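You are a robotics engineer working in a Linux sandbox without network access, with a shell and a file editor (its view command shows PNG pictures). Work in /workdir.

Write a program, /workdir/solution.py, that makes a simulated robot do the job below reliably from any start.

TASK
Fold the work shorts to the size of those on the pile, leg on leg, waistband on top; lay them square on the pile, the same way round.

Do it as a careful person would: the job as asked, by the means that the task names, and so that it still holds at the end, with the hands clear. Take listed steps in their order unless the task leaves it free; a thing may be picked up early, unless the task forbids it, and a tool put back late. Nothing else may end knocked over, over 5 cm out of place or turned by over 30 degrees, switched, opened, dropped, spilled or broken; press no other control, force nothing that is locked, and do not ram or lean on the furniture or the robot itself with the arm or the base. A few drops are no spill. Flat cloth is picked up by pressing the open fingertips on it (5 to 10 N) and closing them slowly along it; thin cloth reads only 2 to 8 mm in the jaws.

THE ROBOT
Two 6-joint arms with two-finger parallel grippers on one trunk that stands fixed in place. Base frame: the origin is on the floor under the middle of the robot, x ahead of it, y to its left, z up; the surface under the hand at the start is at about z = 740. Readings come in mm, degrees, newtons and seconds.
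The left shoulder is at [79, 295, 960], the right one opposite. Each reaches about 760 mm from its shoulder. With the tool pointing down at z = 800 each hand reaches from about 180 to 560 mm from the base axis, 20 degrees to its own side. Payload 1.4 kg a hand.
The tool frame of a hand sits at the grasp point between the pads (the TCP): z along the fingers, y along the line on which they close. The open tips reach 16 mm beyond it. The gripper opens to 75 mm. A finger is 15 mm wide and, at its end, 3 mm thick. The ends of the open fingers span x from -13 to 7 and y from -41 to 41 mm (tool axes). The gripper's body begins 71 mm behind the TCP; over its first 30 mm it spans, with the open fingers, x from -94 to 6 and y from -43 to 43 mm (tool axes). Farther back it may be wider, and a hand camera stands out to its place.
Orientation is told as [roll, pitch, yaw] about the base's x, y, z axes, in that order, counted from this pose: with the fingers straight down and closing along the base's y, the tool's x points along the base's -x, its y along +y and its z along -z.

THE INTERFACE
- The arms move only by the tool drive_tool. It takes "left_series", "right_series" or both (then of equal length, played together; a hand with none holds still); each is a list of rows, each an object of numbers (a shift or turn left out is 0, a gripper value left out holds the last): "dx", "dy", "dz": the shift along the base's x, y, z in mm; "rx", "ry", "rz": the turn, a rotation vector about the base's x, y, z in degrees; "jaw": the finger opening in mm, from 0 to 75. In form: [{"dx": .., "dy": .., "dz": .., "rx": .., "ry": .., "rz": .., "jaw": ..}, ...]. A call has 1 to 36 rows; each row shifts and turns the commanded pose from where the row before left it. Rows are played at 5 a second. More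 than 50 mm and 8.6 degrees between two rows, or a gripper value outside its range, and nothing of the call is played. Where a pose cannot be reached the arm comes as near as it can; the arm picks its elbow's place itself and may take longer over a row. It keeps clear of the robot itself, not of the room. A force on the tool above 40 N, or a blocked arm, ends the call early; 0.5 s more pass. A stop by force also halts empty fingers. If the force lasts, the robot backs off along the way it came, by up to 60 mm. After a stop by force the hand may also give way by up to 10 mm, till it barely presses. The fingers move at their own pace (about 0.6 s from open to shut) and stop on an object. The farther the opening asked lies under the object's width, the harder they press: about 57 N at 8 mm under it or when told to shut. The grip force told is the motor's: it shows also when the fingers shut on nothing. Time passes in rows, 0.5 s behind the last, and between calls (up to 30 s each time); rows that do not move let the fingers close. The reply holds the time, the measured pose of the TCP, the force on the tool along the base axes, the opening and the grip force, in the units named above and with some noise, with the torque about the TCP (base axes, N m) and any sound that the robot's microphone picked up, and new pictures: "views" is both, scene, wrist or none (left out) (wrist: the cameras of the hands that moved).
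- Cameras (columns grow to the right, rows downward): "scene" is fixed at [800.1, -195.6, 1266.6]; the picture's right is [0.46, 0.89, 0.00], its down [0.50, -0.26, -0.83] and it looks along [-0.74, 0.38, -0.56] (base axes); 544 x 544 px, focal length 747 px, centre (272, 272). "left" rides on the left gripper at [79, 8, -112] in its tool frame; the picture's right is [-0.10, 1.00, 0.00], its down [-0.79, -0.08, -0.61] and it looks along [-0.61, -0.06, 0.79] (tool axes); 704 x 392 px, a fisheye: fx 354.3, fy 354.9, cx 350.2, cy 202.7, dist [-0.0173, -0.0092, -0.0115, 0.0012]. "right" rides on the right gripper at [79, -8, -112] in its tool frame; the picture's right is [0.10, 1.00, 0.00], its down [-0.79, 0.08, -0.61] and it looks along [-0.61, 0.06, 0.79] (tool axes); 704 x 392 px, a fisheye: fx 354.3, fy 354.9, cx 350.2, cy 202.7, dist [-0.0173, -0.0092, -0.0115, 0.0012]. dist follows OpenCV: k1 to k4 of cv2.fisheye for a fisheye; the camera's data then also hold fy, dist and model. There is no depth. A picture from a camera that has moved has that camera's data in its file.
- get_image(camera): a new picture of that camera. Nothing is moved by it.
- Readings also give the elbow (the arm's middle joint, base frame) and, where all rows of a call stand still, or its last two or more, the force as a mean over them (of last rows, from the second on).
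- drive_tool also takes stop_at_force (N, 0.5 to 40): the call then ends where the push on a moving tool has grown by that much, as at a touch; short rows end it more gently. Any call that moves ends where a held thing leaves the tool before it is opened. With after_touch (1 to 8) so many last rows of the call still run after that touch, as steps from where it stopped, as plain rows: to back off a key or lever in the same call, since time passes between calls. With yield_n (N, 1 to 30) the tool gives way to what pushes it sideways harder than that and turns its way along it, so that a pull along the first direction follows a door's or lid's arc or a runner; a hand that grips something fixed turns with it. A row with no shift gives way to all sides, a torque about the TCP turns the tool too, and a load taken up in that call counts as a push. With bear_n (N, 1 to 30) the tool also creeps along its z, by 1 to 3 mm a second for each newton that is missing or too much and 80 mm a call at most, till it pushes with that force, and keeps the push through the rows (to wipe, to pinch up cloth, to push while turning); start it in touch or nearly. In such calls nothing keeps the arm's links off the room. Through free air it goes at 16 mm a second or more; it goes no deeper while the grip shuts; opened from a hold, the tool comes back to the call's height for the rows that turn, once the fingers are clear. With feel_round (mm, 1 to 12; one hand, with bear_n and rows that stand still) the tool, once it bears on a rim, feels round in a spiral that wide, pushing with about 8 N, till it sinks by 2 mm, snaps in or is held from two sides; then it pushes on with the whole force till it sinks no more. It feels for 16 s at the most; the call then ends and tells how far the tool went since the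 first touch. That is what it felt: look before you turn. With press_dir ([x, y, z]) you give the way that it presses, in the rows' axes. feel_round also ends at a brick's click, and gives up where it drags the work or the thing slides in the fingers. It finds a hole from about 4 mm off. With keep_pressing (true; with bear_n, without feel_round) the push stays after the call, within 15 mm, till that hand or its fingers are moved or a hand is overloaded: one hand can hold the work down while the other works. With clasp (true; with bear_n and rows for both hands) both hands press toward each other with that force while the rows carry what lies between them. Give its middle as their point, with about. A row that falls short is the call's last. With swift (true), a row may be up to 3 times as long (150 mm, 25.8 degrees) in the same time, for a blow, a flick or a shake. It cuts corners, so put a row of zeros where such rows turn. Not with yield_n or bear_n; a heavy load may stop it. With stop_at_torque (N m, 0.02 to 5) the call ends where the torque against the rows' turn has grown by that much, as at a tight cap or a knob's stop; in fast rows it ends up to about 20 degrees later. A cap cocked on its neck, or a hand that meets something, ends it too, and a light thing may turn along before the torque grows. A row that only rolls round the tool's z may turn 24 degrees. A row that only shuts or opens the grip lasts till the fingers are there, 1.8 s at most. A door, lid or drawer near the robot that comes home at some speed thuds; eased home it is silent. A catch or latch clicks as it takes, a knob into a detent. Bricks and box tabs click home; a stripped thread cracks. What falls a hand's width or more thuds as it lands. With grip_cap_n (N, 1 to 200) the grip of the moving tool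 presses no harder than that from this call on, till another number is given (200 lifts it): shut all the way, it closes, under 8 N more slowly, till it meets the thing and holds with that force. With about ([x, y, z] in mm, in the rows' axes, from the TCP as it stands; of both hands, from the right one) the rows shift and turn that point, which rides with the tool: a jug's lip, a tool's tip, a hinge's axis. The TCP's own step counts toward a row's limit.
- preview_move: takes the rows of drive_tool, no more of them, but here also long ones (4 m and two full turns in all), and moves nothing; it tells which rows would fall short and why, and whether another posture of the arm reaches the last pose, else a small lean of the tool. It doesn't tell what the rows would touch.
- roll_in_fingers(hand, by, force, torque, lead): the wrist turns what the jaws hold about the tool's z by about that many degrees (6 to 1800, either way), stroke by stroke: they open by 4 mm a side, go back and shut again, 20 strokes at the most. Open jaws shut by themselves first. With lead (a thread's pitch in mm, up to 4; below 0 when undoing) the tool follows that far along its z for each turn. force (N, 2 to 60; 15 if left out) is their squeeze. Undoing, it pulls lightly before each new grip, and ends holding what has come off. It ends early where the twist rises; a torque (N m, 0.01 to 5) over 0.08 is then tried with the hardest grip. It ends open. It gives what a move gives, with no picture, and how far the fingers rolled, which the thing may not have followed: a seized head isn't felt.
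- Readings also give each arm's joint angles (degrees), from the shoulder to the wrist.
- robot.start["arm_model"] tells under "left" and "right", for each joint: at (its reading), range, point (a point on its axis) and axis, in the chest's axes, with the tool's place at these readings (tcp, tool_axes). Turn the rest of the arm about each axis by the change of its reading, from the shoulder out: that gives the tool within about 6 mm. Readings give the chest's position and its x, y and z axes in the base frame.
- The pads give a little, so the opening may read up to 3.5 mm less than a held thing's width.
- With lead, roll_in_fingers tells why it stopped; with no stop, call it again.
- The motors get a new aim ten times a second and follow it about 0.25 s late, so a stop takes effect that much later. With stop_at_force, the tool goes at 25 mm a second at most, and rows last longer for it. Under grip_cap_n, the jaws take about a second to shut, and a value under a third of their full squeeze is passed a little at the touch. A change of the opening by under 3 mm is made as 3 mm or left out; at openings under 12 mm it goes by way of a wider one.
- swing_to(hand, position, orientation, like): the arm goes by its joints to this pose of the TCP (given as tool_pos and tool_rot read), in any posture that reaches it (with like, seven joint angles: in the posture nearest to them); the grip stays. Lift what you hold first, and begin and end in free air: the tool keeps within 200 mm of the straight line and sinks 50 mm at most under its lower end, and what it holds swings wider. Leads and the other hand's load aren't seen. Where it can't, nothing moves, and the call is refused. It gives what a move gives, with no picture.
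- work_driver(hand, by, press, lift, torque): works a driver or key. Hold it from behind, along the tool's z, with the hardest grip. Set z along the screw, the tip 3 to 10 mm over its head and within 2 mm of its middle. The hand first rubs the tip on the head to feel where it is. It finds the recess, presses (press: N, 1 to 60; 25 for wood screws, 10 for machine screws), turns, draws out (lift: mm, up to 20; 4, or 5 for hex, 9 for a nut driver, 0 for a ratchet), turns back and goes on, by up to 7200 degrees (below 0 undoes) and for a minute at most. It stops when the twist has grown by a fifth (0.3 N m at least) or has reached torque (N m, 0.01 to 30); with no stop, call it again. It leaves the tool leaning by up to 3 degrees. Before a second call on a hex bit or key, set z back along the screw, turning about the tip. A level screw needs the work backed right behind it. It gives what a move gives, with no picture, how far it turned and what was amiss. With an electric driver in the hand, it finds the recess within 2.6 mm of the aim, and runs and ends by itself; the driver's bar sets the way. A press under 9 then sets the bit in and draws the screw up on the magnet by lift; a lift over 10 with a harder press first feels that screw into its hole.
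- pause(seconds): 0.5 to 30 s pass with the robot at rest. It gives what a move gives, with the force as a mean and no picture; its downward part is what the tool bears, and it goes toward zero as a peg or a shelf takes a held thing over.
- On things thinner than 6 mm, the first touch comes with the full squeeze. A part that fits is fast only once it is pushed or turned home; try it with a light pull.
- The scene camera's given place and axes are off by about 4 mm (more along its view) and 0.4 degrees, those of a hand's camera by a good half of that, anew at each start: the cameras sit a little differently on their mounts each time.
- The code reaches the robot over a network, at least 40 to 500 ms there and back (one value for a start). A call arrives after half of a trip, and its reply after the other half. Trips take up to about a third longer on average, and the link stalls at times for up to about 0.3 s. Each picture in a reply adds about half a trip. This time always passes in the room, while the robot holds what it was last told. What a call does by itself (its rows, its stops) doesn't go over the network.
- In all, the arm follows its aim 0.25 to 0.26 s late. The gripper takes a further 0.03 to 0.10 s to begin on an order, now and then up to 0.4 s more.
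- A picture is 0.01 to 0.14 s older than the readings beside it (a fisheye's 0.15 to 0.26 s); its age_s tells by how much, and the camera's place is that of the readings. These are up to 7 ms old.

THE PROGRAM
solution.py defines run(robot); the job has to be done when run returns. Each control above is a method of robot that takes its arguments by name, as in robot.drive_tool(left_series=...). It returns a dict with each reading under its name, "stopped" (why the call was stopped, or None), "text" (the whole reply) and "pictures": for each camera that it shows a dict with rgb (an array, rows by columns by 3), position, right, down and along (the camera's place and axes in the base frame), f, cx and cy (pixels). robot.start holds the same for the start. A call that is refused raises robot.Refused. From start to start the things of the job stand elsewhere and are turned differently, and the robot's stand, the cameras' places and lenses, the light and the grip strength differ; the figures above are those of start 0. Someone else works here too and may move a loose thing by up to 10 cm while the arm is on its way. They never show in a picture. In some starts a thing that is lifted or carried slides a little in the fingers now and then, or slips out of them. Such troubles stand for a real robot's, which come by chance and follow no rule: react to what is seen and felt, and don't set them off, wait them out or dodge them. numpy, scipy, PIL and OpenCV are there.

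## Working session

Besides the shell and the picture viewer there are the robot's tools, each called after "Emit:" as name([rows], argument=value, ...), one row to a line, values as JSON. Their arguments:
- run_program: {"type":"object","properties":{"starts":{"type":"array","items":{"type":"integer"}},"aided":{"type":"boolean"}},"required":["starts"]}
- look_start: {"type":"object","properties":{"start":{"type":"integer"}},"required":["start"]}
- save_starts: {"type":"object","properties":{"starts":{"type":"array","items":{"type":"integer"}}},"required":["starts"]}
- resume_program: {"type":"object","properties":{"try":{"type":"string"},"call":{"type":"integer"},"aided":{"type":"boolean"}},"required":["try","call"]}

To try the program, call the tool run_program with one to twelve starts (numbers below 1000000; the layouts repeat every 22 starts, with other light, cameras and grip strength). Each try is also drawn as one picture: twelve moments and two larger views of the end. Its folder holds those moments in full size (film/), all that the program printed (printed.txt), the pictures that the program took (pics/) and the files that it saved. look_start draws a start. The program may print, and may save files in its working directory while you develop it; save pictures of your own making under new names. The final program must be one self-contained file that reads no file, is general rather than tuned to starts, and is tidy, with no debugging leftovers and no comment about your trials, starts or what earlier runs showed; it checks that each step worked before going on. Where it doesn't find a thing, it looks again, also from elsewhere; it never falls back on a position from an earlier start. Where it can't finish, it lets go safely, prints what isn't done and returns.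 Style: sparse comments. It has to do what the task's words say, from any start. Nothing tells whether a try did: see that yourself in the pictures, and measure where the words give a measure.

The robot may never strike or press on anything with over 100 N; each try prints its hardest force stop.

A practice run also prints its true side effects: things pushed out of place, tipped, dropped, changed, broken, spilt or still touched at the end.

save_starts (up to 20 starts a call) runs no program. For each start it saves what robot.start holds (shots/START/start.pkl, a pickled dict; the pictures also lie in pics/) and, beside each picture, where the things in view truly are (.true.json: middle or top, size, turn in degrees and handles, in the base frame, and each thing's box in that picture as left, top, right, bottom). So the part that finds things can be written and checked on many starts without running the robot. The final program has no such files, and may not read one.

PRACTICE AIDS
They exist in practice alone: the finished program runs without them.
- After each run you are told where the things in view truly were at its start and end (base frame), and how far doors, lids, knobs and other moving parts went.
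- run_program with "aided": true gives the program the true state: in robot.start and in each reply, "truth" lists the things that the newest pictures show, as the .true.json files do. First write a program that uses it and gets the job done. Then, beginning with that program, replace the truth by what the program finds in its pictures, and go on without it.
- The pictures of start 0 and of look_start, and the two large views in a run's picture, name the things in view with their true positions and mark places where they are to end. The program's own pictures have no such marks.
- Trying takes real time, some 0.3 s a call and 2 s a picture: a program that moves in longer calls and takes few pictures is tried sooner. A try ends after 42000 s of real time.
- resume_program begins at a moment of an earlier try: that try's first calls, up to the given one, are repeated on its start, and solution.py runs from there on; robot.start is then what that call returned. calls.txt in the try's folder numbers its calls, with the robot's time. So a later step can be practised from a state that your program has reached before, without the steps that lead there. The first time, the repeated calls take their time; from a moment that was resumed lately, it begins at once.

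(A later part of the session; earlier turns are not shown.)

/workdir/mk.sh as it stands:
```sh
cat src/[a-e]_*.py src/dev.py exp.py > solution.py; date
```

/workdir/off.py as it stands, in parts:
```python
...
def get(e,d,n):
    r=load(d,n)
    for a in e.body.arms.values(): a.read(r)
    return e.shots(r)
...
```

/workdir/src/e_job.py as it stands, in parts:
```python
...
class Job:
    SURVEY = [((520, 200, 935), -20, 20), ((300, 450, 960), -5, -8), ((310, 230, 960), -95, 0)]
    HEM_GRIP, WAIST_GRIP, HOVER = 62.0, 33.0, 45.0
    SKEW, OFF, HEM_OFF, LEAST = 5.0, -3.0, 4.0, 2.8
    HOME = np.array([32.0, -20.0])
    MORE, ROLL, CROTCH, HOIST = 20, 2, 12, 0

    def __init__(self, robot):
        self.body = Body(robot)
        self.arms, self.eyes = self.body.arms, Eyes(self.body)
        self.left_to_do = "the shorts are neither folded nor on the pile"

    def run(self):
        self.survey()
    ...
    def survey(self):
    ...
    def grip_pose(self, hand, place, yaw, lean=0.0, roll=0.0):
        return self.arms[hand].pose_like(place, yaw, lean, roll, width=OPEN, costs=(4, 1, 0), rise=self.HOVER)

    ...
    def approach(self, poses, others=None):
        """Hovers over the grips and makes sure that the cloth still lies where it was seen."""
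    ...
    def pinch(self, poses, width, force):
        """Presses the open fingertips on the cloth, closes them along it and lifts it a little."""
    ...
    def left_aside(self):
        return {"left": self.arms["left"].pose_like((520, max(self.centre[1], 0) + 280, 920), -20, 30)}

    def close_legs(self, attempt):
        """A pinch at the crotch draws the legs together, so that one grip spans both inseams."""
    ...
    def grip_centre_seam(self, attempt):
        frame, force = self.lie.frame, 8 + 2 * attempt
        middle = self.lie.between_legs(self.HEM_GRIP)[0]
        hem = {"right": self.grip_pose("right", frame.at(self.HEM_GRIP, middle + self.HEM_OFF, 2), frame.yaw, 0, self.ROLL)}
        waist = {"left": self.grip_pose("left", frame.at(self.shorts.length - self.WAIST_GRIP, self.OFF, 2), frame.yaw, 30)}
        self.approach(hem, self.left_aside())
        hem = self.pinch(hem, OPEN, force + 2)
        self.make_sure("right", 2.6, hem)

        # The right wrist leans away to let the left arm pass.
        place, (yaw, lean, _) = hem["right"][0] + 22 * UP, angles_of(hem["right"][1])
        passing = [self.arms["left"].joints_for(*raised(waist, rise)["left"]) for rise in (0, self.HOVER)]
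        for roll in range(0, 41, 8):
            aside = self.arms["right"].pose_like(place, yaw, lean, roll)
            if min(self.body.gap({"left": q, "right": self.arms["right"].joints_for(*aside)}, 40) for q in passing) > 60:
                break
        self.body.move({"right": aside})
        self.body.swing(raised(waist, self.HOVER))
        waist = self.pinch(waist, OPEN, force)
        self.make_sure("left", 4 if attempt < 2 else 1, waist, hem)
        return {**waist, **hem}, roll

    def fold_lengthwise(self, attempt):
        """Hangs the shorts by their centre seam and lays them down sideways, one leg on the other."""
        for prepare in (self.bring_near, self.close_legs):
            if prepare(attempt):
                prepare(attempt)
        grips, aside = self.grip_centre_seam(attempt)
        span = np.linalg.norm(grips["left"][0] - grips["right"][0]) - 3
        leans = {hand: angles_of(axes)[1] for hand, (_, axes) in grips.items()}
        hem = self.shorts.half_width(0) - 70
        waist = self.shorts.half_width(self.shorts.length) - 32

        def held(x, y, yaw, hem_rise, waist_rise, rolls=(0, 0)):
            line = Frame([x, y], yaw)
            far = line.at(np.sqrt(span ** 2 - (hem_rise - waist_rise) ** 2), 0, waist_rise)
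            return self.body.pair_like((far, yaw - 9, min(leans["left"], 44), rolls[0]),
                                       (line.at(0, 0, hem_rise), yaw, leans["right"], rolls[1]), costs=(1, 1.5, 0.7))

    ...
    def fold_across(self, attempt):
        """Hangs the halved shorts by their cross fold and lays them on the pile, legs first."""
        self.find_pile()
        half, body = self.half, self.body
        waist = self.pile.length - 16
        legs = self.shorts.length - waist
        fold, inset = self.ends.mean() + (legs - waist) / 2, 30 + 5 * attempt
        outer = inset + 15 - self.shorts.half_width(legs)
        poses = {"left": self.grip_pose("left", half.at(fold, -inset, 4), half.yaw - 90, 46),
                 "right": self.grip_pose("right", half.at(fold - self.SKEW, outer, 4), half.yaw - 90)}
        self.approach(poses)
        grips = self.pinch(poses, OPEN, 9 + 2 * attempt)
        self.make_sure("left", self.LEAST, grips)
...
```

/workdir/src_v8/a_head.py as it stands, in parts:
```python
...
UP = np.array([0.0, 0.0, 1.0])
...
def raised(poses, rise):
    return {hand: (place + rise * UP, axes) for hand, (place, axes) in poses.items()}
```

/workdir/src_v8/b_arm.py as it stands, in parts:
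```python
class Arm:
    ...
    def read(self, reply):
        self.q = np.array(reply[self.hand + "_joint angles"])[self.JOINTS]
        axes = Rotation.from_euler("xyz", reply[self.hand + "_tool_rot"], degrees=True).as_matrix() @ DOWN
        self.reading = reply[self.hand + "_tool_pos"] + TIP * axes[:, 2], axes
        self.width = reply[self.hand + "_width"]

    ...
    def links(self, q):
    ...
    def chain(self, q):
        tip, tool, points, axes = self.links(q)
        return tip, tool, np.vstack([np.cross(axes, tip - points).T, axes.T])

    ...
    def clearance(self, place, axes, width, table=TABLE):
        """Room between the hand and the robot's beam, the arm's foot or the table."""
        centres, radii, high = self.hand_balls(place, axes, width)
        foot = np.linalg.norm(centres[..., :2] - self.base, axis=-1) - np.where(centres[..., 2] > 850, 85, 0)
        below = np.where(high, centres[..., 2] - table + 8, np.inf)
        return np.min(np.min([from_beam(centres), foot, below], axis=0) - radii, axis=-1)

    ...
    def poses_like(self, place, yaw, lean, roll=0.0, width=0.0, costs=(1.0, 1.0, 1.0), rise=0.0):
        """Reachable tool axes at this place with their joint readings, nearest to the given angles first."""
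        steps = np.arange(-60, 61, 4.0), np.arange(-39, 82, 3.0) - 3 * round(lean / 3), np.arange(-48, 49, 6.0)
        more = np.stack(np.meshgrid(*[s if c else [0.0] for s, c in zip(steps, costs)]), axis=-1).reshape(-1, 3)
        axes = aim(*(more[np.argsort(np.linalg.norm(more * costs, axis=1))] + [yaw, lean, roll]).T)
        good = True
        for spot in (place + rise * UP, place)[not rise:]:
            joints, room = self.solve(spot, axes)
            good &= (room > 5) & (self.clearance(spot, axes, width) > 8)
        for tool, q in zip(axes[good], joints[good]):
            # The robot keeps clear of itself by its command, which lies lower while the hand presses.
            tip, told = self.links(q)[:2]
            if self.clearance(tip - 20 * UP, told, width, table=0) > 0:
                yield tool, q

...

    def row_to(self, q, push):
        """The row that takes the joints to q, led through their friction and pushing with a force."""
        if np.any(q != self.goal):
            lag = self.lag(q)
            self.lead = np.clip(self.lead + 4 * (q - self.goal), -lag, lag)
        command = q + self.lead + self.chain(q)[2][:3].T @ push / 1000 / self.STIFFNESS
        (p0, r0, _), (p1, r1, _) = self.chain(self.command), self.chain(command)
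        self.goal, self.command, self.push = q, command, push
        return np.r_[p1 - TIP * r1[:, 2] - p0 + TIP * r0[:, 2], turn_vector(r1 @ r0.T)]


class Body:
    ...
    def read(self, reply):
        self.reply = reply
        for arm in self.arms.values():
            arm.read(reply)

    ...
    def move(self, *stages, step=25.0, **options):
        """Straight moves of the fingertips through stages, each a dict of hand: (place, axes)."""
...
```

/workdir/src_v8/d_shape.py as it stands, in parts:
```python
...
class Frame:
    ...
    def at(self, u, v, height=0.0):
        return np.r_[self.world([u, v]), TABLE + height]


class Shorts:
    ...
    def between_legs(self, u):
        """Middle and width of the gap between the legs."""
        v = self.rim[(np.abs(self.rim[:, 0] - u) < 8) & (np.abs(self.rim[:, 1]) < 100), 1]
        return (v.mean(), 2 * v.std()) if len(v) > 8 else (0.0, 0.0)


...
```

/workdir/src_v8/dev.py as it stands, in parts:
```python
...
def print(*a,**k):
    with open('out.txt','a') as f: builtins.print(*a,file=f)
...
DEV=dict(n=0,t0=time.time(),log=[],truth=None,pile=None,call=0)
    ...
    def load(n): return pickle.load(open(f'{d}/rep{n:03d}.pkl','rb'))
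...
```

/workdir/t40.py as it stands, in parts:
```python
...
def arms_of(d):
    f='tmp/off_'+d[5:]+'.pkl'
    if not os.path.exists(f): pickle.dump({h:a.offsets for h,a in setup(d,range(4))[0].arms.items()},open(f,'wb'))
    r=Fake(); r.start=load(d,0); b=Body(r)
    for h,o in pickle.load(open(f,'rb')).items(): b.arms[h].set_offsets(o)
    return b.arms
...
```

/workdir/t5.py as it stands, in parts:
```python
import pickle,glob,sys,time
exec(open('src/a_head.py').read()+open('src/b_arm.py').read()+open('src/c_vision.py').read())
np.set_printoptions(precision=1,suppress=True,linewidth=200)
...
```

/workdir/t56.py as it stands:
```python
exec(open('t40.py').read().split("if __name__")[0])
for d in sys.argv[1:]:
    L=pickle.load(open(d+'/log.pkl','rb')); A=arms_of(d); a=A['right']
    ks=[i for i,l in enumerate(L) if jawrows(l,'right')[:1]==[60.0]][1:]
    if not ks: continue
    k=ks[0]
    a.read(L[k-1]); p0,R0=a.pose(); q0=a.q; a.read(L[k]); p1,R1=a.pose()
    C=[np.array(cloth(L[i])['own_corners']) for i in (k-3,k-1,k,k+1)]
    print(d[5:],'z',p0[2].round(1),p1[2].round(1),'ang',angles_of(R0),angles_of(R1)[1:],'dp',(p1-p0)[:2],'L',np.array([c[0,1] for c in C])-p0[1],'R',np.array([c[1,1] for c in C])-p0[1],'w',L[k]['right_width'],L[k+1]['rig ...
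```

View /workdir/tmp/a.png

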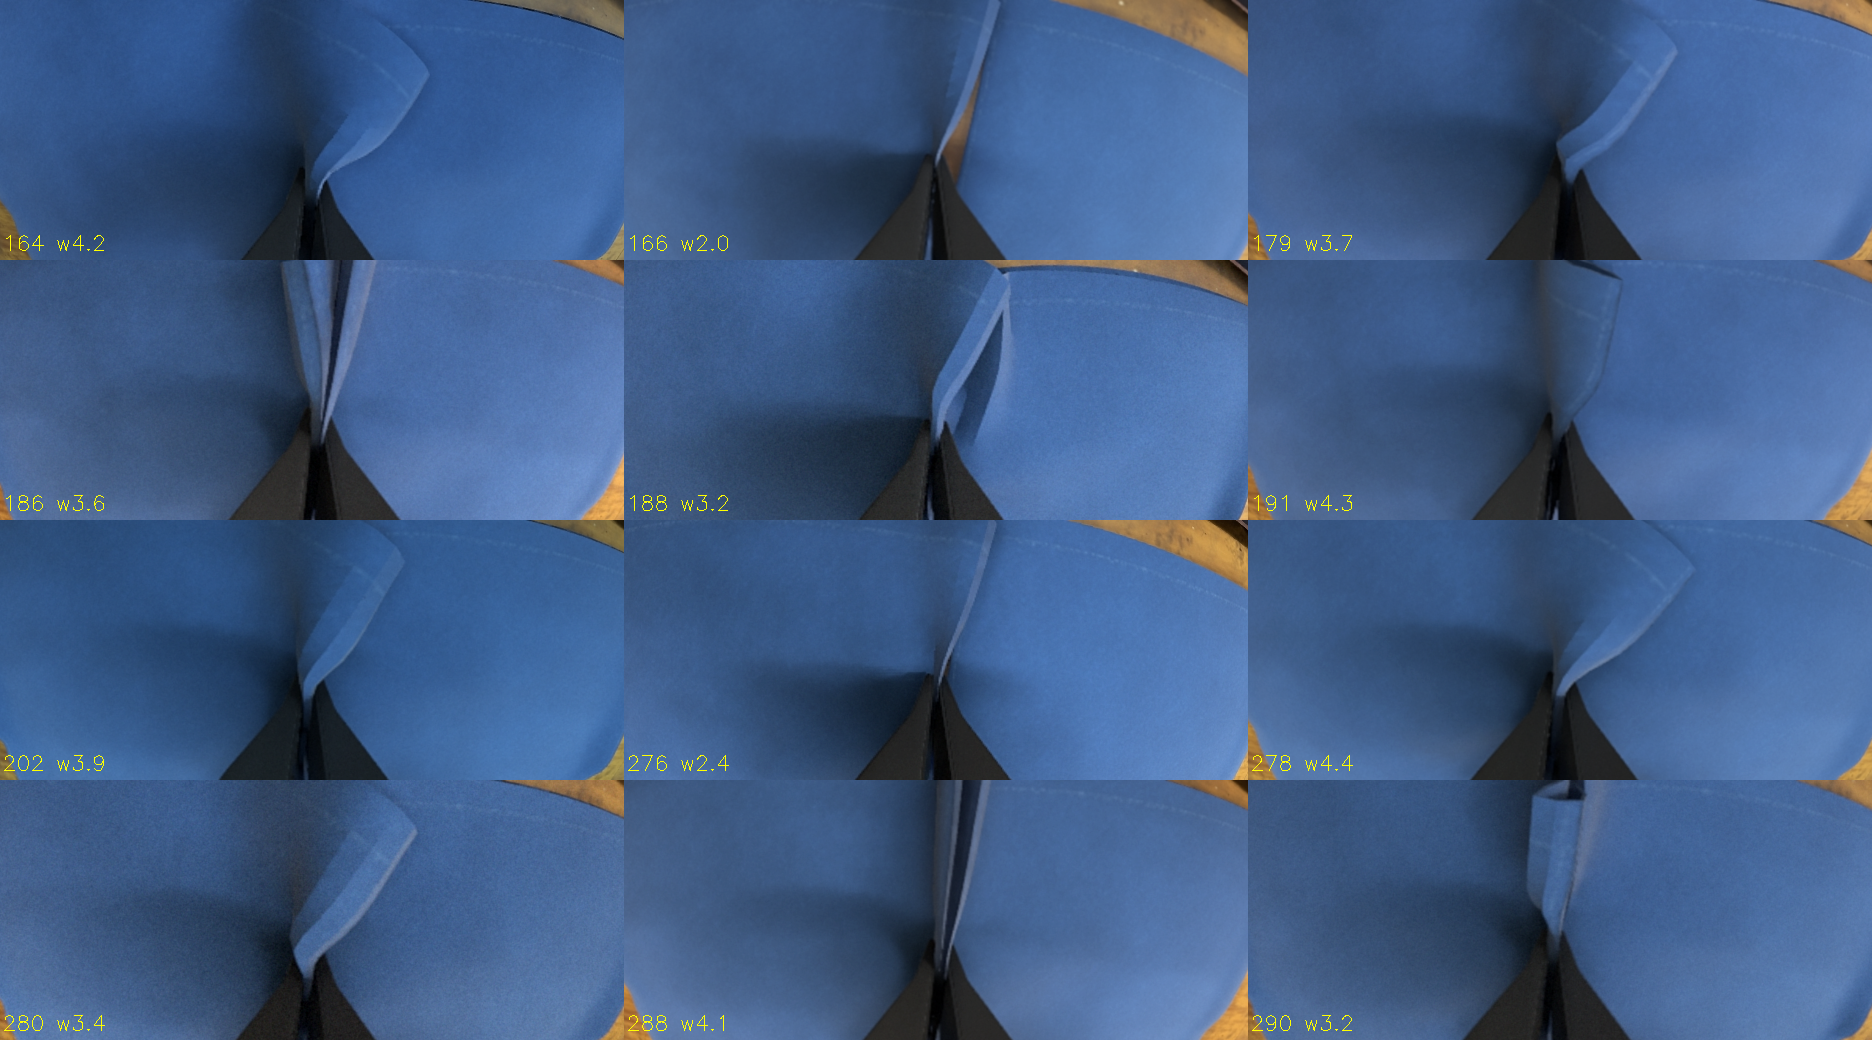

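```bash
cd /workdir; grep -v "^   T" runs/038_start166/out.txt | sed -n '/^#19 /,/^#28 /p;/^#37 /,/^#42 /p' | cut -c1-190; grep -c "out of reach" runs/03[05678]_*/out.txt | grep -v ":0"; grep -v "^   T" runs/037_start276/out.txt | sed -n '/^#19 /,/^#26 /p'| cut -c1-190
```

```text
#19 t 63.7 real 448 rows 2 gap 180 
    r [275.3  76.  758.5] err[-3.2 -3.3 -1.5][-0.7  0.3  0. ] F[-0.6, 0.3, 1.1] w74.9 g0.0
#20 t 64.6 real 449 rows 1 gap 180 
    r [277.7  78.2 759.3] err[-0.9 -1.2 -0.7][-0.2 -0.   0. ] F[-3.3, -5.4, 0.9] w74.9 g0.0
#21 t 66.1 real 460 rows 4 gap 184 
    r [274.8  76.3 742. ] err[-3.7 -3.   0. ][-0.6  0.5  0. ] F[-0.4, -0.6, 4.9] w74.9 g0.0
#22 t 67.2 real 500 rows 3 gap 184 
    r [274.2  76.1 740.9] err[-4.4 -3.2 -1.1][-0.9  0.5  0. ] F[2.2, 1.3, 7.9] w74.9 g0.2
    !! right hand out of reach, approached as far as the arm can: row 2 (row 2: the arm would meet the robot's body; short by 8.0 mm and 1.0 degrees)
#23 t 70.7 real 561 rows 5 gap 185 
    r [274.5  73.9 743. ] err[ 0.4 -2.2  2.1][-0.2  0.2 -0. ] F[-0.2, -0.4, 0.2] w2.0 g51.1
#24 t 72.3 real 598 rows 4 gap 182 
    r [275.3  71.8 772.3] err[ 0.7 -2.  -0.7][-0.4  0.1 -0.1] F[2.4, 3.8, -1.9] w2.0 g50.9
GRIP {'right': ([275.0, 74.0, 743.0], [1.0, -9.0, 2.0], 2.0)}
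#25 t 73.4 real 618 rows 2 gap 182 
    r [274.8  71.  772.4] err[ 0.3 -2.8 -1.6][-0.5  0.2  0. ] F[2.2, 3.3, -2.3] w2.0 g50.6
HEMPIC 0 25
#26 t 75.1 real 647 rows 4 gap 190 
    r [272.7  69.5 741.7] err[-1.9 -4.3 -3.3][-0.6  0.4  0.2] F[0.1, 0.5, 4.7] w2.0 g51.0
#27 t 76.4 real 666 rows 3 gap 190 
    r [272.3  68.9 740.3] err[-2.2 -4.9 -4.7][-0.8  0.5  0.3] F[-0.4, 0.2, 8.3] w2.0 g51.1
#28 t 83.9 real 801 rows 4 gap 189 
#37 t 108.1 real 876 rows 4 gap 191 
    r [270.   70.2 742.2] err[-4.3 -1.5  0.2][-0.4  0.5  0.1] F[0.9, -0.5, 5.1] w74.9 g0.0
#38 t 109.2 real 912 rows 3 gap 191 
    r [269.5  68.9 740.1] err[-4.9 -2.8 -1.9][-0.8  0.6  0.1] F[1.4, 0.8, 9.3] w74.7 g0.1
    !! right hand out of reach, approached as far as the arm can: row 2 (row 2: the arm would meet the robot's body; short by 3.0 mm and 0.0 degrees)
#39 t 113.0 real 961 rows 5 gap 191 
    r [269.9  68.2 743.2] err[ 0.4 -0.7  3. ][ 0. -0. -0.] F[-1.9, -2.0, 0.8] w2.0 g51.2
#40 t 114.5 real 988 rows 4 gap 188 
    r [271.4  66.8 771.9] err[ 1.5 -1.2 -1.3][-0.2  0.  -0.1] F[-0.6, -0.6, -2.7] w2.0 g50.9
GRIP {'right': ([270.0, 68.0, 743.0], [-0.0, -12.0, 2.0], 2.0)}
#41 t 115.6 real 1008 rows 2 gap 188 
    r [271.5  65.7 772.8] err[ 1.6 -2.4 -1.4][-0.4  0.1 -0.2] F[0.5, 0.7, -2.1] w2.0 g51.1
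HEMPIC 0 41
#42 t 117.3 real 1041 rows 4 gap 195 
runs/030_start238/out.txt:1
runs/030_start243/out.txt:2
runs/030_start259/out.txt:1
runs/036_start166/out.txt:1
runs/036_start188/out.txt:1
runs/036_start202/out.txt:1
runs/036_start276/out.txt:2
runs/038_start166/out.txt:4
runs/038_start276/out.txt:5
#19 t 63.8 real 271 rows 2 gap 182 
    r [248.   75.7 759.2] err[-3.  -1.8 -0.8][-0.8  0.5  0. ] F[-0.4, 1.4, 1.4] w75.2 g0.1
#20 t 64.8 real 272 rows 1 gap 183 
    r [252.9  78.6 758.6] err[ 1.9  1.1 -1.4][ 0.3 -0.4 -0.1] F[2.0, 2.2, -0.7] w75.2 g0.1
#21 t 66.3 real 276 rows 3 gap 188 
    r [249.8  75.4 742.8] err[-1.1 -2.1  0.9][-0.3  0.4  0.1] F[1.2, 1.4, 5.4] w74.8 g0.0
#22 t 67.9 real 292 rows 3 gap 188 
    r [248.2  74.6 740.9] err[-2.7 -2.9 -1.1][-0.7  0.4  0.2] F[2.3, 2.3, 11.3] w74.8 g0.0
#23 t 71.7 real 339 rows 5 gap 192 
    r [245.3  65.  739.1] err[ -5.7 -12.5  -2.8][-2.8  1.3  0.3] F[0.3, -0.4, 11.6] w3.2 g51.1
#24 t 73.4 real 357 rows 4 gap 189 
    r [245.5  65.6 771.3] err[0.1 0.7 2.1][-0.1 -0.2  0. ] F[3.4, 4.7, -1.9] w3.2 g51.4
GRIP {'right': ([245.0, 65.0, 739.0], [0.0, -21.0, 2.0], 3.2)}
#25 t 74.6 real 368 rows 2 gap 190 
    r [244.3  63.8 771.5] err[-1.1 -1.1  1.4][-0.5  0.1  0. ] F[3.7, 5.0, -2.9] w3.2 g50.9
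HEMPIC 0 25 [188.9  73. ] 0.4750830178381875
#26 t 76.4 real 387 rows 4 gap 186 
```

```bash
cd /workdir; python3 - <<'E'
s=open('src/b_arm.py').read()
s=s.replace("""            tip, told = self.links(q)[:2]
            if self.clearance(tip - 20 * UP, told, width, table=0) > 0:
""","""            if all(self.clearance(*self.links(self.pushing(q, -force * UP))[:2], width, table=0) > 2 for force in (0, 12)):
""")
s=s.replace("""    def row_to(self, q, push):""","""    def pushing(self, q, force):
        return q + self.chain(q)[2][:3].T @ force / 1000 / self.STIFFNESS

    def row_to(self, q, push):""")
s=s.replace("command = q + self.lead + self.chain(q)[2][:3].T @ push / 1000 / self.STIFFNESS","command = self.pushing(q, push) + self.lead")
open('src/b_arm.py','w').write(s)
E
cat > t58.py <<'E'
exec(open('t40.py').read().split("if __name__")[0])
for d in sys.argv[1:]:
    L=pickle.load(open(d+'/log.pkl','rb')); a=arms_of(d)['right']; out=[]
    for l in L:
        g,c,p=l['st']['right']
        if p[2]<-5 and 'dx' in l['series'].get('right',[{}])[0]:
            w=l['right_width']
            v=[a.clearance(*a.links(q)[:2],w,0) for q in (c,a.pushing(g,p),a.pushing(g,-12*UP))]+[a.clearance(a.links(g)[0]-20*UP,a.links(g)[1],w,0)]
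            if v[0]<12: out.append((np.round(v).astype(int).tolist(),'SHORT' if 'out of reach' in l['text'] else ''))
    print(d,out)
E
python3 t58.py runs/038_start{166,276,188} runs/037_start{166,276,188,290} runs/036_start{166,276,188,202}
```

```text
runs/038_start166 [([-9, -4, -5, 1], 'SHORT'), ([-7, -5, -9, -2], ''), ([-7, -2, -2, 4], 'SHORT'), ([-4, -2, -6, 1], ''), ([-9, -4, -3, 3], 'SHORT'), ([-3, -1, -5, 3], ''), ([-6, -5, -3, 3], 'SHORT'), ([-5, -1, -6, 2], '')]
runs/038_start276 [([-8, -3, -4, 3], 'SHORT'), ([-8, -4, -8, 0], 'SHORT'), ([-4, 0, 0, 7], 'SHORT'), ([-2, 1, -3, 5], ''), ([-6, -1, 0, 7], 'SHORT'), ([0, 2, -2, 6], ''), ([-7, -2, 0, 7], 'SHORT'), ([-2, 0, -5, 3], '')]
runs/038_start188 [([-4, -3, -4, 2], '')]
runs/037_start166 [([-2, -2, -2, 4], '')]
runs/037_start276 [([-2, -2, -2, 4], '')]
runs/037_start188 [([-1, 0, -1, 5], '')]
runs/037_start290 [([-1, 2, 1, 4], '')]
runs/036_start166 [([-4, 0, -1, 5], ''), ([-10, -4, -7, -1], 'SHORT'), ([1, 1, 0, 6], ''), ([-2, 0, -3, 3], ''), ([-4, 0, -1, 5], ''), ([-6, -5, -8, 0], '')]
runs/036_start276 [([-4, -4, -5, 1], ''), ([-14, -7, -11, -3], 'SHORT'), ([-4, -3, -5, 3], ''), ([-6, -5, -8, 0], ''), ([-4, 1, -1, 6], ''), ([-7, -2, -5, 4], 'SHORT')]
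runs/036_start188 [([0, 1, -1, 5], ''), ([-4, -2, -6, 1], ''), ([3, 2, 1, 6], ''), ([-1, 1, -2, 4], ''), ([-5, 0, -2, 4], ''), ([-10, -4, -7, -1], 'SHORT')]
runs/036_start202 [([2, 6, 3, 5], ''), ([3, 8, 3, 6], ''), ([-5, 2, -2, 3], ''), ([-1, 6, -2, 4], ''), ([0, 5, 1, 7], ''), ([1, 9, 1, 9], '')]
```

```bash
cd /workdir; sed -i 's/width, table=0) > 2 for force in (0, 12))/width, table=0) > 1 for force in (0, 12))/' src/b_arm.py; cp exp_main.py exp.py; cat >> exp.py <<'E'
STARTS=[276,288,202,191,186,166,179,278,290,280,164,188]
def hem_test(s):
    s.survey()
    if s.close_legs(0): s.close_legs(0)
    frame=s.lie.frame; middle=s.lie.between_legs(s.HEM_GRIP)[0]
    hem={"right": s.grip_pose("right", frame.at(s.HEM_GRIP, middle+s.HEM_OFF, 2), frame.yaw,0,s.ROLL)}
    s.approach(hem,s.left_aside()); print('HEMPIC',0,DEV['call'])
    hem=s.pinch(hem,75,10)
    s.body.move(raised(hem,31),views='wrist',rest=1); print('HEMPIC',1,DEV['call'],frame.origin,frame.yaw)
    s.body.move(raised(hem,70),views='wrist',rest=1,step=15)
Job.run=hem_test
E
cp exp.py exp_hem.py; echo "VAR={n:dict(MORE=-22 if i%2 else 20,HOIST=75 if i%2 else 55,ROLL=1) for i,n in enumerate(sorted(STARTS))}" >> exp.py; sh mk.sh
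cat > t55b.py <<'E'
import pickle,cv2,numpy as np,glob,sys,re
T=[]
for d in sys.argv[1:]:
    m=re.findall(r'HEMPIC (\d) (\d+)',open(d+'/out.txt').read())
    for n in (int(m[0][1]),int(m[1][1])+1):
        r=pickle.load(open(f'{d}/rep{n:03d}.pkl','rb'))
        im=r['pictures']['right']['rgb'][:260,200:500,::-1].astype(np.float32)
        im=np.clip(im*140/np.median(im[...,0]),0,255).astype(np.uint8).copy()
        cv2.putText(im,f"{d[14:]} w{r['right_width']}",(2,250),0,.6,(0,255,255),1); T.append(im)
while len(T)%4: T.append(0*T[0])
cv2.imwrite('tmp/a.png',np.vstack([np.hstack(T[i:i+4]) for i in range(0,len(T),4)]))
E
```

```text
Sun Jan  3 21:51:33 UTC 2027
```

Emit:
run_program(starts=[276,288,202,191,186,166,179,278,290,280,164,188], aided=true)

```text
start 276: the program ran to its end; ended at 116 s after 41 calls; force stops 0; side effects: none; picture: runs/039_start276/film.png
truly, at the start (base frame, mm): work shorts middle [428.0, 80.0, 743.0], its own corners (two of the hem, then the upper outer ends) [[190.0, 397.0, 747.0], [190.0, -237.0, 746.0], [670.0, -118.0, 747.0], [669.0, 275.0, 751.0]], the middle of its top edge [670.0, 80.0, 742.0], 100% lying open; folded work shorts middle [361.0, -455.0, 764.0], turned -94.0 degrees; folded work shorts middle [367.0, -449.0, 748.0], turned -96.0 degrees
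truly, at the end (base frame, mm): work shorts middle [417.0, 77.0, 742.0], its own corners (two of the hem, then the upper outer ends) [[164.0, 355.0, 744.0], [169.0, -206.0, 743.0], [656.0, -119.0, 745.0], [652.0, 275.0, 750.0]], the middle of its top edge [665.0, 80.0, 742.0], 99% lying open

start 288: the program ran to its end; ended at 69 s after 26 calls; force stops 0; side effects: work shorts is still touched; picture: runs/039_start288/film.png
truly, at the start (base frame, mm): work shorts middle [428.0, -20.0, 743.0], its own corners (two of the hem, then the upper outer ends) [[190.0, 297.0, 747.0], [190.0, -337.0, 746.0], [670.0, -218.0, 747.0], [669.0, 175.0, 751.0]], the middle of its top edge [670.0, -20.0, 742.0], 100% lying open; folded work shorts middle [338.0, -514.0, 764.0], turned -86.0 degrees; folded work shorts middle [343.0, -507.0, 748.0], turned -88.0 degrees
truly, at the end (base frame, mm): work shorts middle [412.0, -21.0, 755.0], its own corners (two of the hem, then the upper outer ends) [[142.0, 181.0, 743.0], [146.0, -221.0, 755.0], [637.0, -216.0, 746.0], [635.0, 174.0, 750.0]], the middle of its top edge [664.0, -19.0, 742.0], 85% lying open

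start 202: the program ran to its end; ended at 70 s after 27 calls; force stops 0; side effects: work shorts is still touched; picture: runs/039_start202/film.png
truly, at the start (base frame, mm): work shorts middle [428.0, -20.0, 743.0], its own corners (two of the hem, then the upper outer ends) [[190.0, 297.0, 747.0], [190.0, -337.0, 746.0], [670.0, -218.0, 747.0], [669.0, 175.0, 751.0]], the middle of its top edge [670.0, -20.0, 742.0], 100% lying open; folded work shorts middle [412.0, -527.0, 764.0], turned -80.0 degrees; folded work shorts middle [416.0, -520.0, 748.0], turned -82.0 degrees
truly, at the end (base frame, mm): work shorts middle [412.0, -25.0, 755.0], its own corners (two of the hem, then the upper outer ends) [[139.0, 168.0, 744.0], [145.0, -230.0, 742.0], [638.0, -218.0, 745.0], [632.0, 171.0, 750.0]], the middle of its top edge [665.0, -21.0, 742.0], 85% lying open

start 191: the program ran to its end; ended at 117 s after 43 calls; force stops 0; side effects: none; picture: runs/039_start191/film.png
truly, at the start (base frame, mm): work shorts middle [428.0, -20.0, 743.0], its own corners (two of the hem, then the upper outer ends) [[190.0, 297.0, 747.0], [190.0, -337.0, 746.0], [670.0, -218.0, 747.0], [669.0, 175.0, 751.0]], the middle of its top edge [670.0, -20.0, 742.0], 100% lying open; folded work shorts middle [315.0, -536.0, 764.0], turned -96.0 degrees; folded work shorts middle [321.0, -530.0, 748.0], turned -99.0 degrees
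truly, at the end (base frame, mm): work shorts middle [418.0, -21.0, 743.0], its own corners (two of the hem, then the upper outer ends) [[162.0, 243.0, 744.0], [165.0, -288.0, 743.0], [654.0, -219.0, 745.0], [652.0, 175.0, 750.0]], the middle of its top edge [666.0, -20.0, 742.0], 96% lying open

start 186: the program ran to its end; ended at 117 s after 42 calls; force stops 0; side effects: work shorts is still touched; picture: runs/039_start186/film.png
truly, at the start (base frame, mm): work shorts middle [428.0, -20.0, 743.0], its own corners (two of the hem, then the upper outer ends) [[190.0, 297.0, 747.0], [190.0, -337.0, 746.0], [670.0, -218.0, 747.0], [669.0, 175.0, 751.0]], the middle of its top edge [670.0, -20.0, 742.0], 100% lying open
truly, at the end (base frame, mm): work shorts middle [418.0, -17.0, 746.0], its own corners (two of the hem, then the upper outer ends) [[165.0, 246.0, 745.0], [163.0, -262.0, 755.0], [651.0, -218.0, 747.0], [654.0, 175.0, 751.0]], the middle of its top edge [667.0, -20.0, 742.0], 94% lying open

start 166: the program ran to its end; ended at 119 s after 41 calls; force stops 0; side effects: work shorts is still touched; picture: runs/039_start166/film.png
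truly, at the start (base frame, mm): work shorts middle [428.0, 80.0, 743.0], its own corners (two of the hem, then the upper outer ends) [[190.0, 397.0, 747.0], [190.0, -237.0, 746.0], [670.0, -118.0, 747.0], [669.0, 275.0, 751.0]], the middle of its top edge [670.0, 80.0, 742.0], 100% lying open; folded work shorts middle [361.0, -455.0, 764.0], turned -94.0 degrees; folded work shorts middle [367.0, -449.0, 748.0], turned -96.0 degrees
truly, at the end (base frame, mm): work shorts middle [413.0, 83.0, 747.0], its own corners (two of the hem, then the upper outer ends) [[164.0, 356.0, 743.0], [156.0, -163.0, 755.0], [642.0, -116.0, 749.0], [652.0, 274.0, 750.0]], the middle of its top edge [659.0, 79.0, 742.0], 95% lying open

start 179: the program ran to its end; ended at 80 s after 27 calls; force stops 0; side effects: work shorts is still touched; picture: runs/039_start179/film.png
truly, at the start (base frame, mm): work shorts middle [428.0, -20.0, 743.0], its own corners (two of the hem, then the upper outer ends) [[190.0, 297.0, 747.0], [190.0, -337.0, 746.0], [670.0, -218.0, 747.0], [669.0, 175.0, 751.0]], the middle of its top edge [670.0, -20.0, 742.0], 100% lying open
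truly, at the end (base frame, mm): work shorts middle [411.0, -20.0, 755.0], its own corners (two of the hem, then the upper outer ends) [[140.0, 179.0, 743.0], [141.0, -220.0, 743.0], [634.0, -216.0, 745.0], [633.0, 173.0, 750.0]], the middle of its top edge [664.0, -20.0, 742.0], 85% lying open

start 278: the program ran to its end; ended at 85 s after 27 calls; force stops 0; side effects: work shorts is still touched; picture: runs/039_start278/film.png
truly, at the start (base frame, mm): work shorts middle [428.0, -20.0, 743.0], its own corners (two of the hem, then the upper outer ends) [[190.0, 297.0, 747.0], [190.0, -337.0, 746.0], [670.0, -218.0, 747.0], [669.0, 175.0, 751.0]], the middle of its top edge [670.0, -20.0, 742.0], 100% lying open; folded work shorts middle [426.0, -531.0, 764.0], turned -88.0 degrees; folded work shorts middle [431.0, -525.0, 748.0], turned -91.0 degrees
truly, at the end (base frame, mm): work shorts middle [411.0, -24.0, 755.0], its own corners (two of the hem, then the upper outer ends) [[139.0, 173.0, 743.0], [143.0, -230.0, 743.0], [637.0, -218.0, 745.0], [632.0, 171.0, 750.0]], the middle of its top edge [664.0, -21.0, 742.0], 85% lying open

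start 290: the program ran to its end; ended at 108 s after 44 calls; force stops 0; side effects: none; picture: runs/039_start290/film.png
truly, at the start (base frame, mm): work shorts middle [428.0, -20.0, 743.0], its own corners (two of the hem, then the upper outer ends) [[190.0, 297.0, 747.0], [190.0, -337.0, 746.0], [670.0, -218.0, 747.0], [669.0, 175.0, 751.0]], the middle of its top edge [670.0, -20.0, 742.0], 100% lying open; folded work shorts middle [412.0, -527.0, 764.0], turned -80.0 degrees; folded work shorts middle [416.0, -520.0, 748.0], turned -82.0 degrees
truly, at the end (base frame, mm): work shorts middle [420.0, -20.0, 743.0], its own corners (two of the hem, then the upper outer ends) [[165.0, 244.0, 744.0], [165.0, -285.0, 744.0], [655.0, -219.0, 745.0], [655.0, 175.0, 750.0]], the middle of its top edge [668.0, -20.0, 742.0], 96% lying open

start 280: the program ran to its end; ended at 113 s after 42 calls; force stops 0; side effects: work shorts is still touched; picture: runs/039_start280/film.png
truly, at the start (base frame, mm): work shorts middle [428.0, -20.0, 743.0], its own corners (two of the hem, then the upper outer ends) [[190.0, 297.0, 747.0], [190.0, -337.0, 746.0], [670.0, -218.0, 747.0], [669.0, 175.0, 751.0]], the middle of its top edge [670.0, -20.0, 742.0], 100% lying open
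truly, at the end (base frame, mm): work shorts middle [417.0, -23.0, 748.0], its own corners (two of the hem, then the upper outer ends) [[156.0, 220.0, 753.0], [164.0, -284.0, 744.0], [654.0, -219.0, 745.0], [646.0, 173.0, 751.0]], the middle of its top edge [668.0, -20.0, 742.0], 94% lying open

start 164: the program ran to its end; ended at 71 s after 26 calls; force stops 0; side effects: work shorts is still touched; picture: runs/039_start164/film.png
truly, at the start (base frame, mm): work shorts middle [428.0, -20.0, 743.0], its own corners (two of the hem, then the upper outer ends) [[190.0, 297.0, 747.0], [190.0, -337.0, 746.0], [670.0, -218.0, 747.0], [669.0, 175.0, 751.0]], the middle of its top edge [670.0, -20.0, 742.0], 100% lying open
truly, at the end (base frame, mm): work shorts middle [413.0, -17.0, 756.0], its own corners (two of the hem, then the upper outer ends) [[143.0, 183.0, 743.0], [142.0, -213.0, 743.0], [635.0, -214.0, 745.0], [636.0, 175.0, 750.0]], the middle of its top edge [666.0, -18.0, 742.0], 84% lying open

start 188: the program ran to its end; ended at 83 s after 26 calls; force stops 0; side effects: work shorts is still touched; picture: runs/039_start188/film.png
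truly, at the start (base frame, mm): work shorts middle [428.0, 80.0, 743.0], its own corners (two of the hem, then the upper outer ends) [[190.0, 397.0, 747.0], [190.0, -237.0, 746.0], [670.0, -118.0, 747.0], [669.0, 275.0, 751.0]], the middle of its top edge [670.0, 80.0, 742.0], 100% lying open; folded work shorts middle [361.0, -455.0, 764.0], turned -94.0 degrees; folded work shorts middle [367.0, -449.0, 748.0], turned -96.0 degrees
truly, at the end (base frame, mm): work shorts middle [411.0, 73.0, 755.0], its own corners (two of the hem, then the upper outer ends) [[135.0, 267.0, 744.0], [149.0, -123.0, 755.0], [641.0, -118.0, 745.0], [629.0, 272.0, 750.0]], the middle of its top edge [662.0, 80.0, 742.0], 84% lying open
```

```bash
cd /workdir; python3 t55b.py runs/039_*; python3 t56.py runs/039_*
```

```text
039_start288 z 742.8 742.6 ang [-0.3 -8.7  0.5] [-8.8  0.4] dp [-0.8 -0.8] L [263.6 263.6 220.6 219.6] R [-272.4 -272.4 -231.4 -226.4] w 3.8 3.8 F 13.3
```

View /workdir/tmp/a.png

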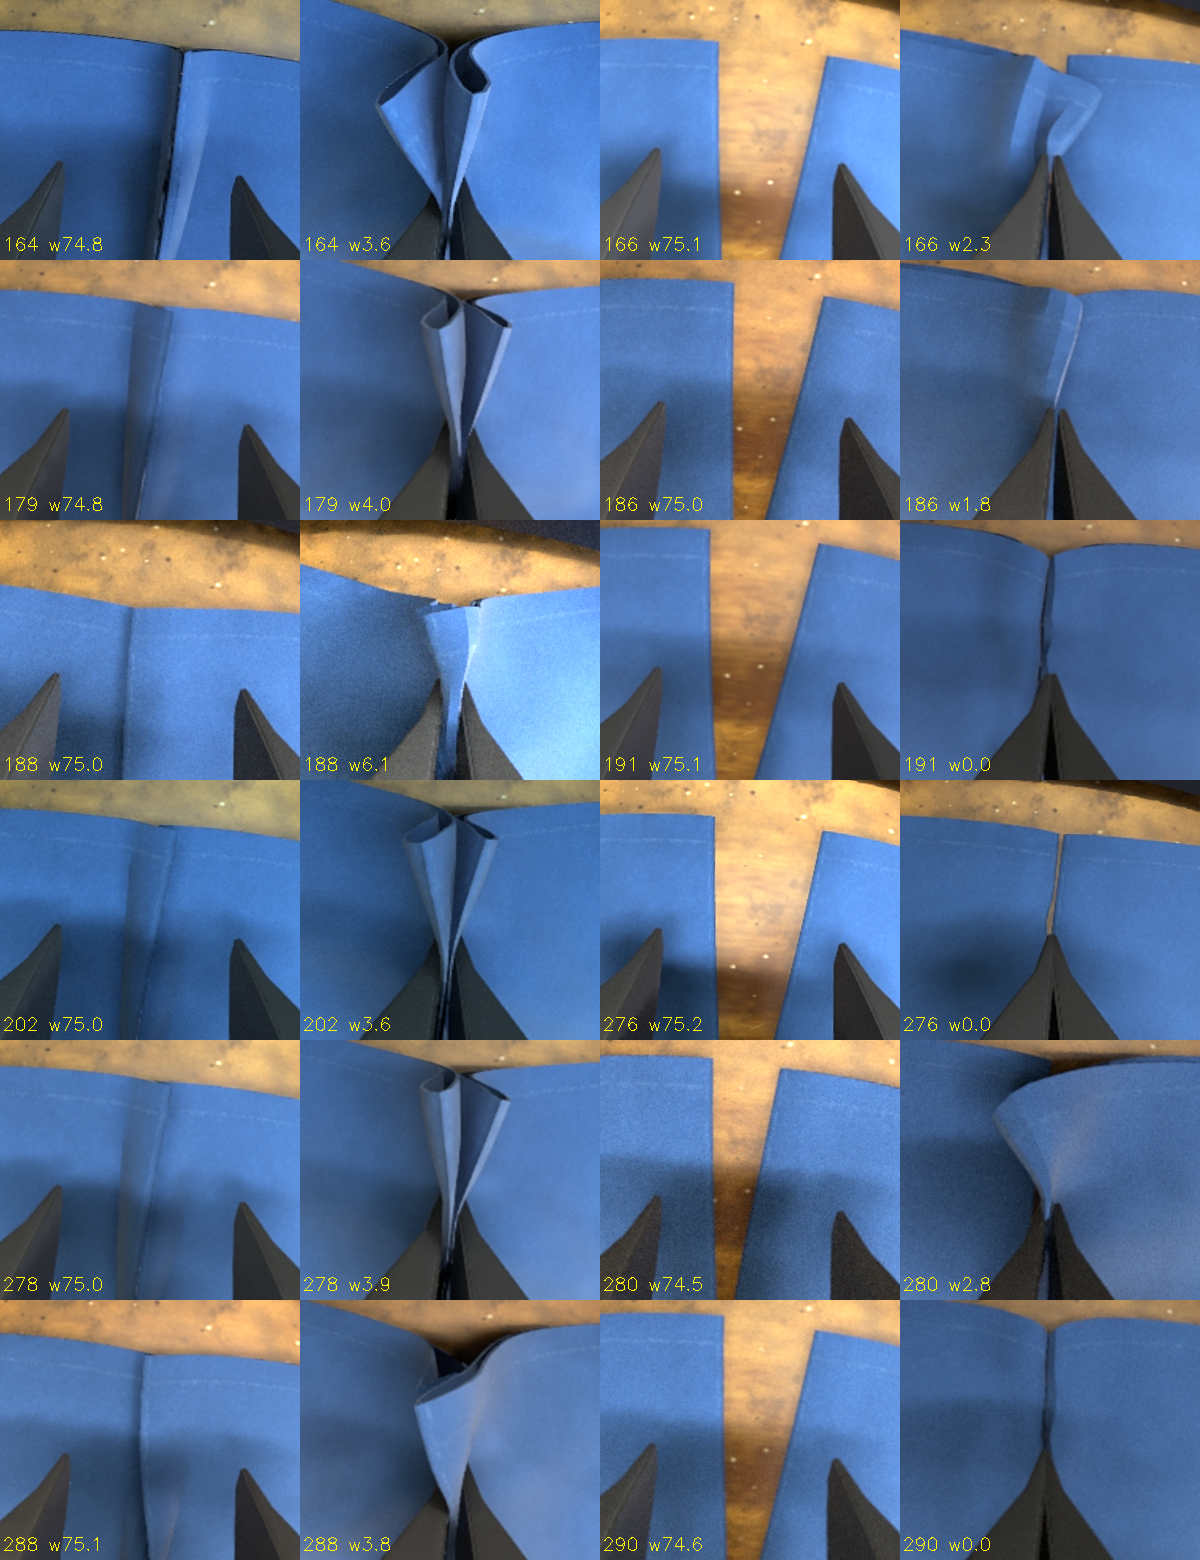

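```bash
cd /workdir; sed -i 's/MORE, ROLL, CROTCH, HOIST = 20, 2, 12, 0/MORE, ROLL, CROTCH, HOIST, HEM_W = 20, 1, 12, 52, 72/; s/hem = self.pinch(hem, OPEN, force + 2)/hem = self.pinch(hem, self.HEM_W, force + 1)/; s/SKEW, OFF, HEM_OFF, LEAST = 5.0, -3.0, 4.0, 2.8/SKEW, OFF, HEM_OFF, LEAST = 5.0, -3.0, 2.0, 2.8/; s/hem = self.shorts.half_width(0) - 70/hem = self.shorts.half_width(0) - 78/; s/waist = self.pile.length - 16/waist = self.pile.length - 14/' src/e_job.py; cp exp_main.py exp.py; echo "VAR={n:dict(HEM_W=62) for n in range(297,330,2)}" >> exp.py; sh mk.sh
```

```text
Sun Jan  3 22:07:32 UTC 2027
```

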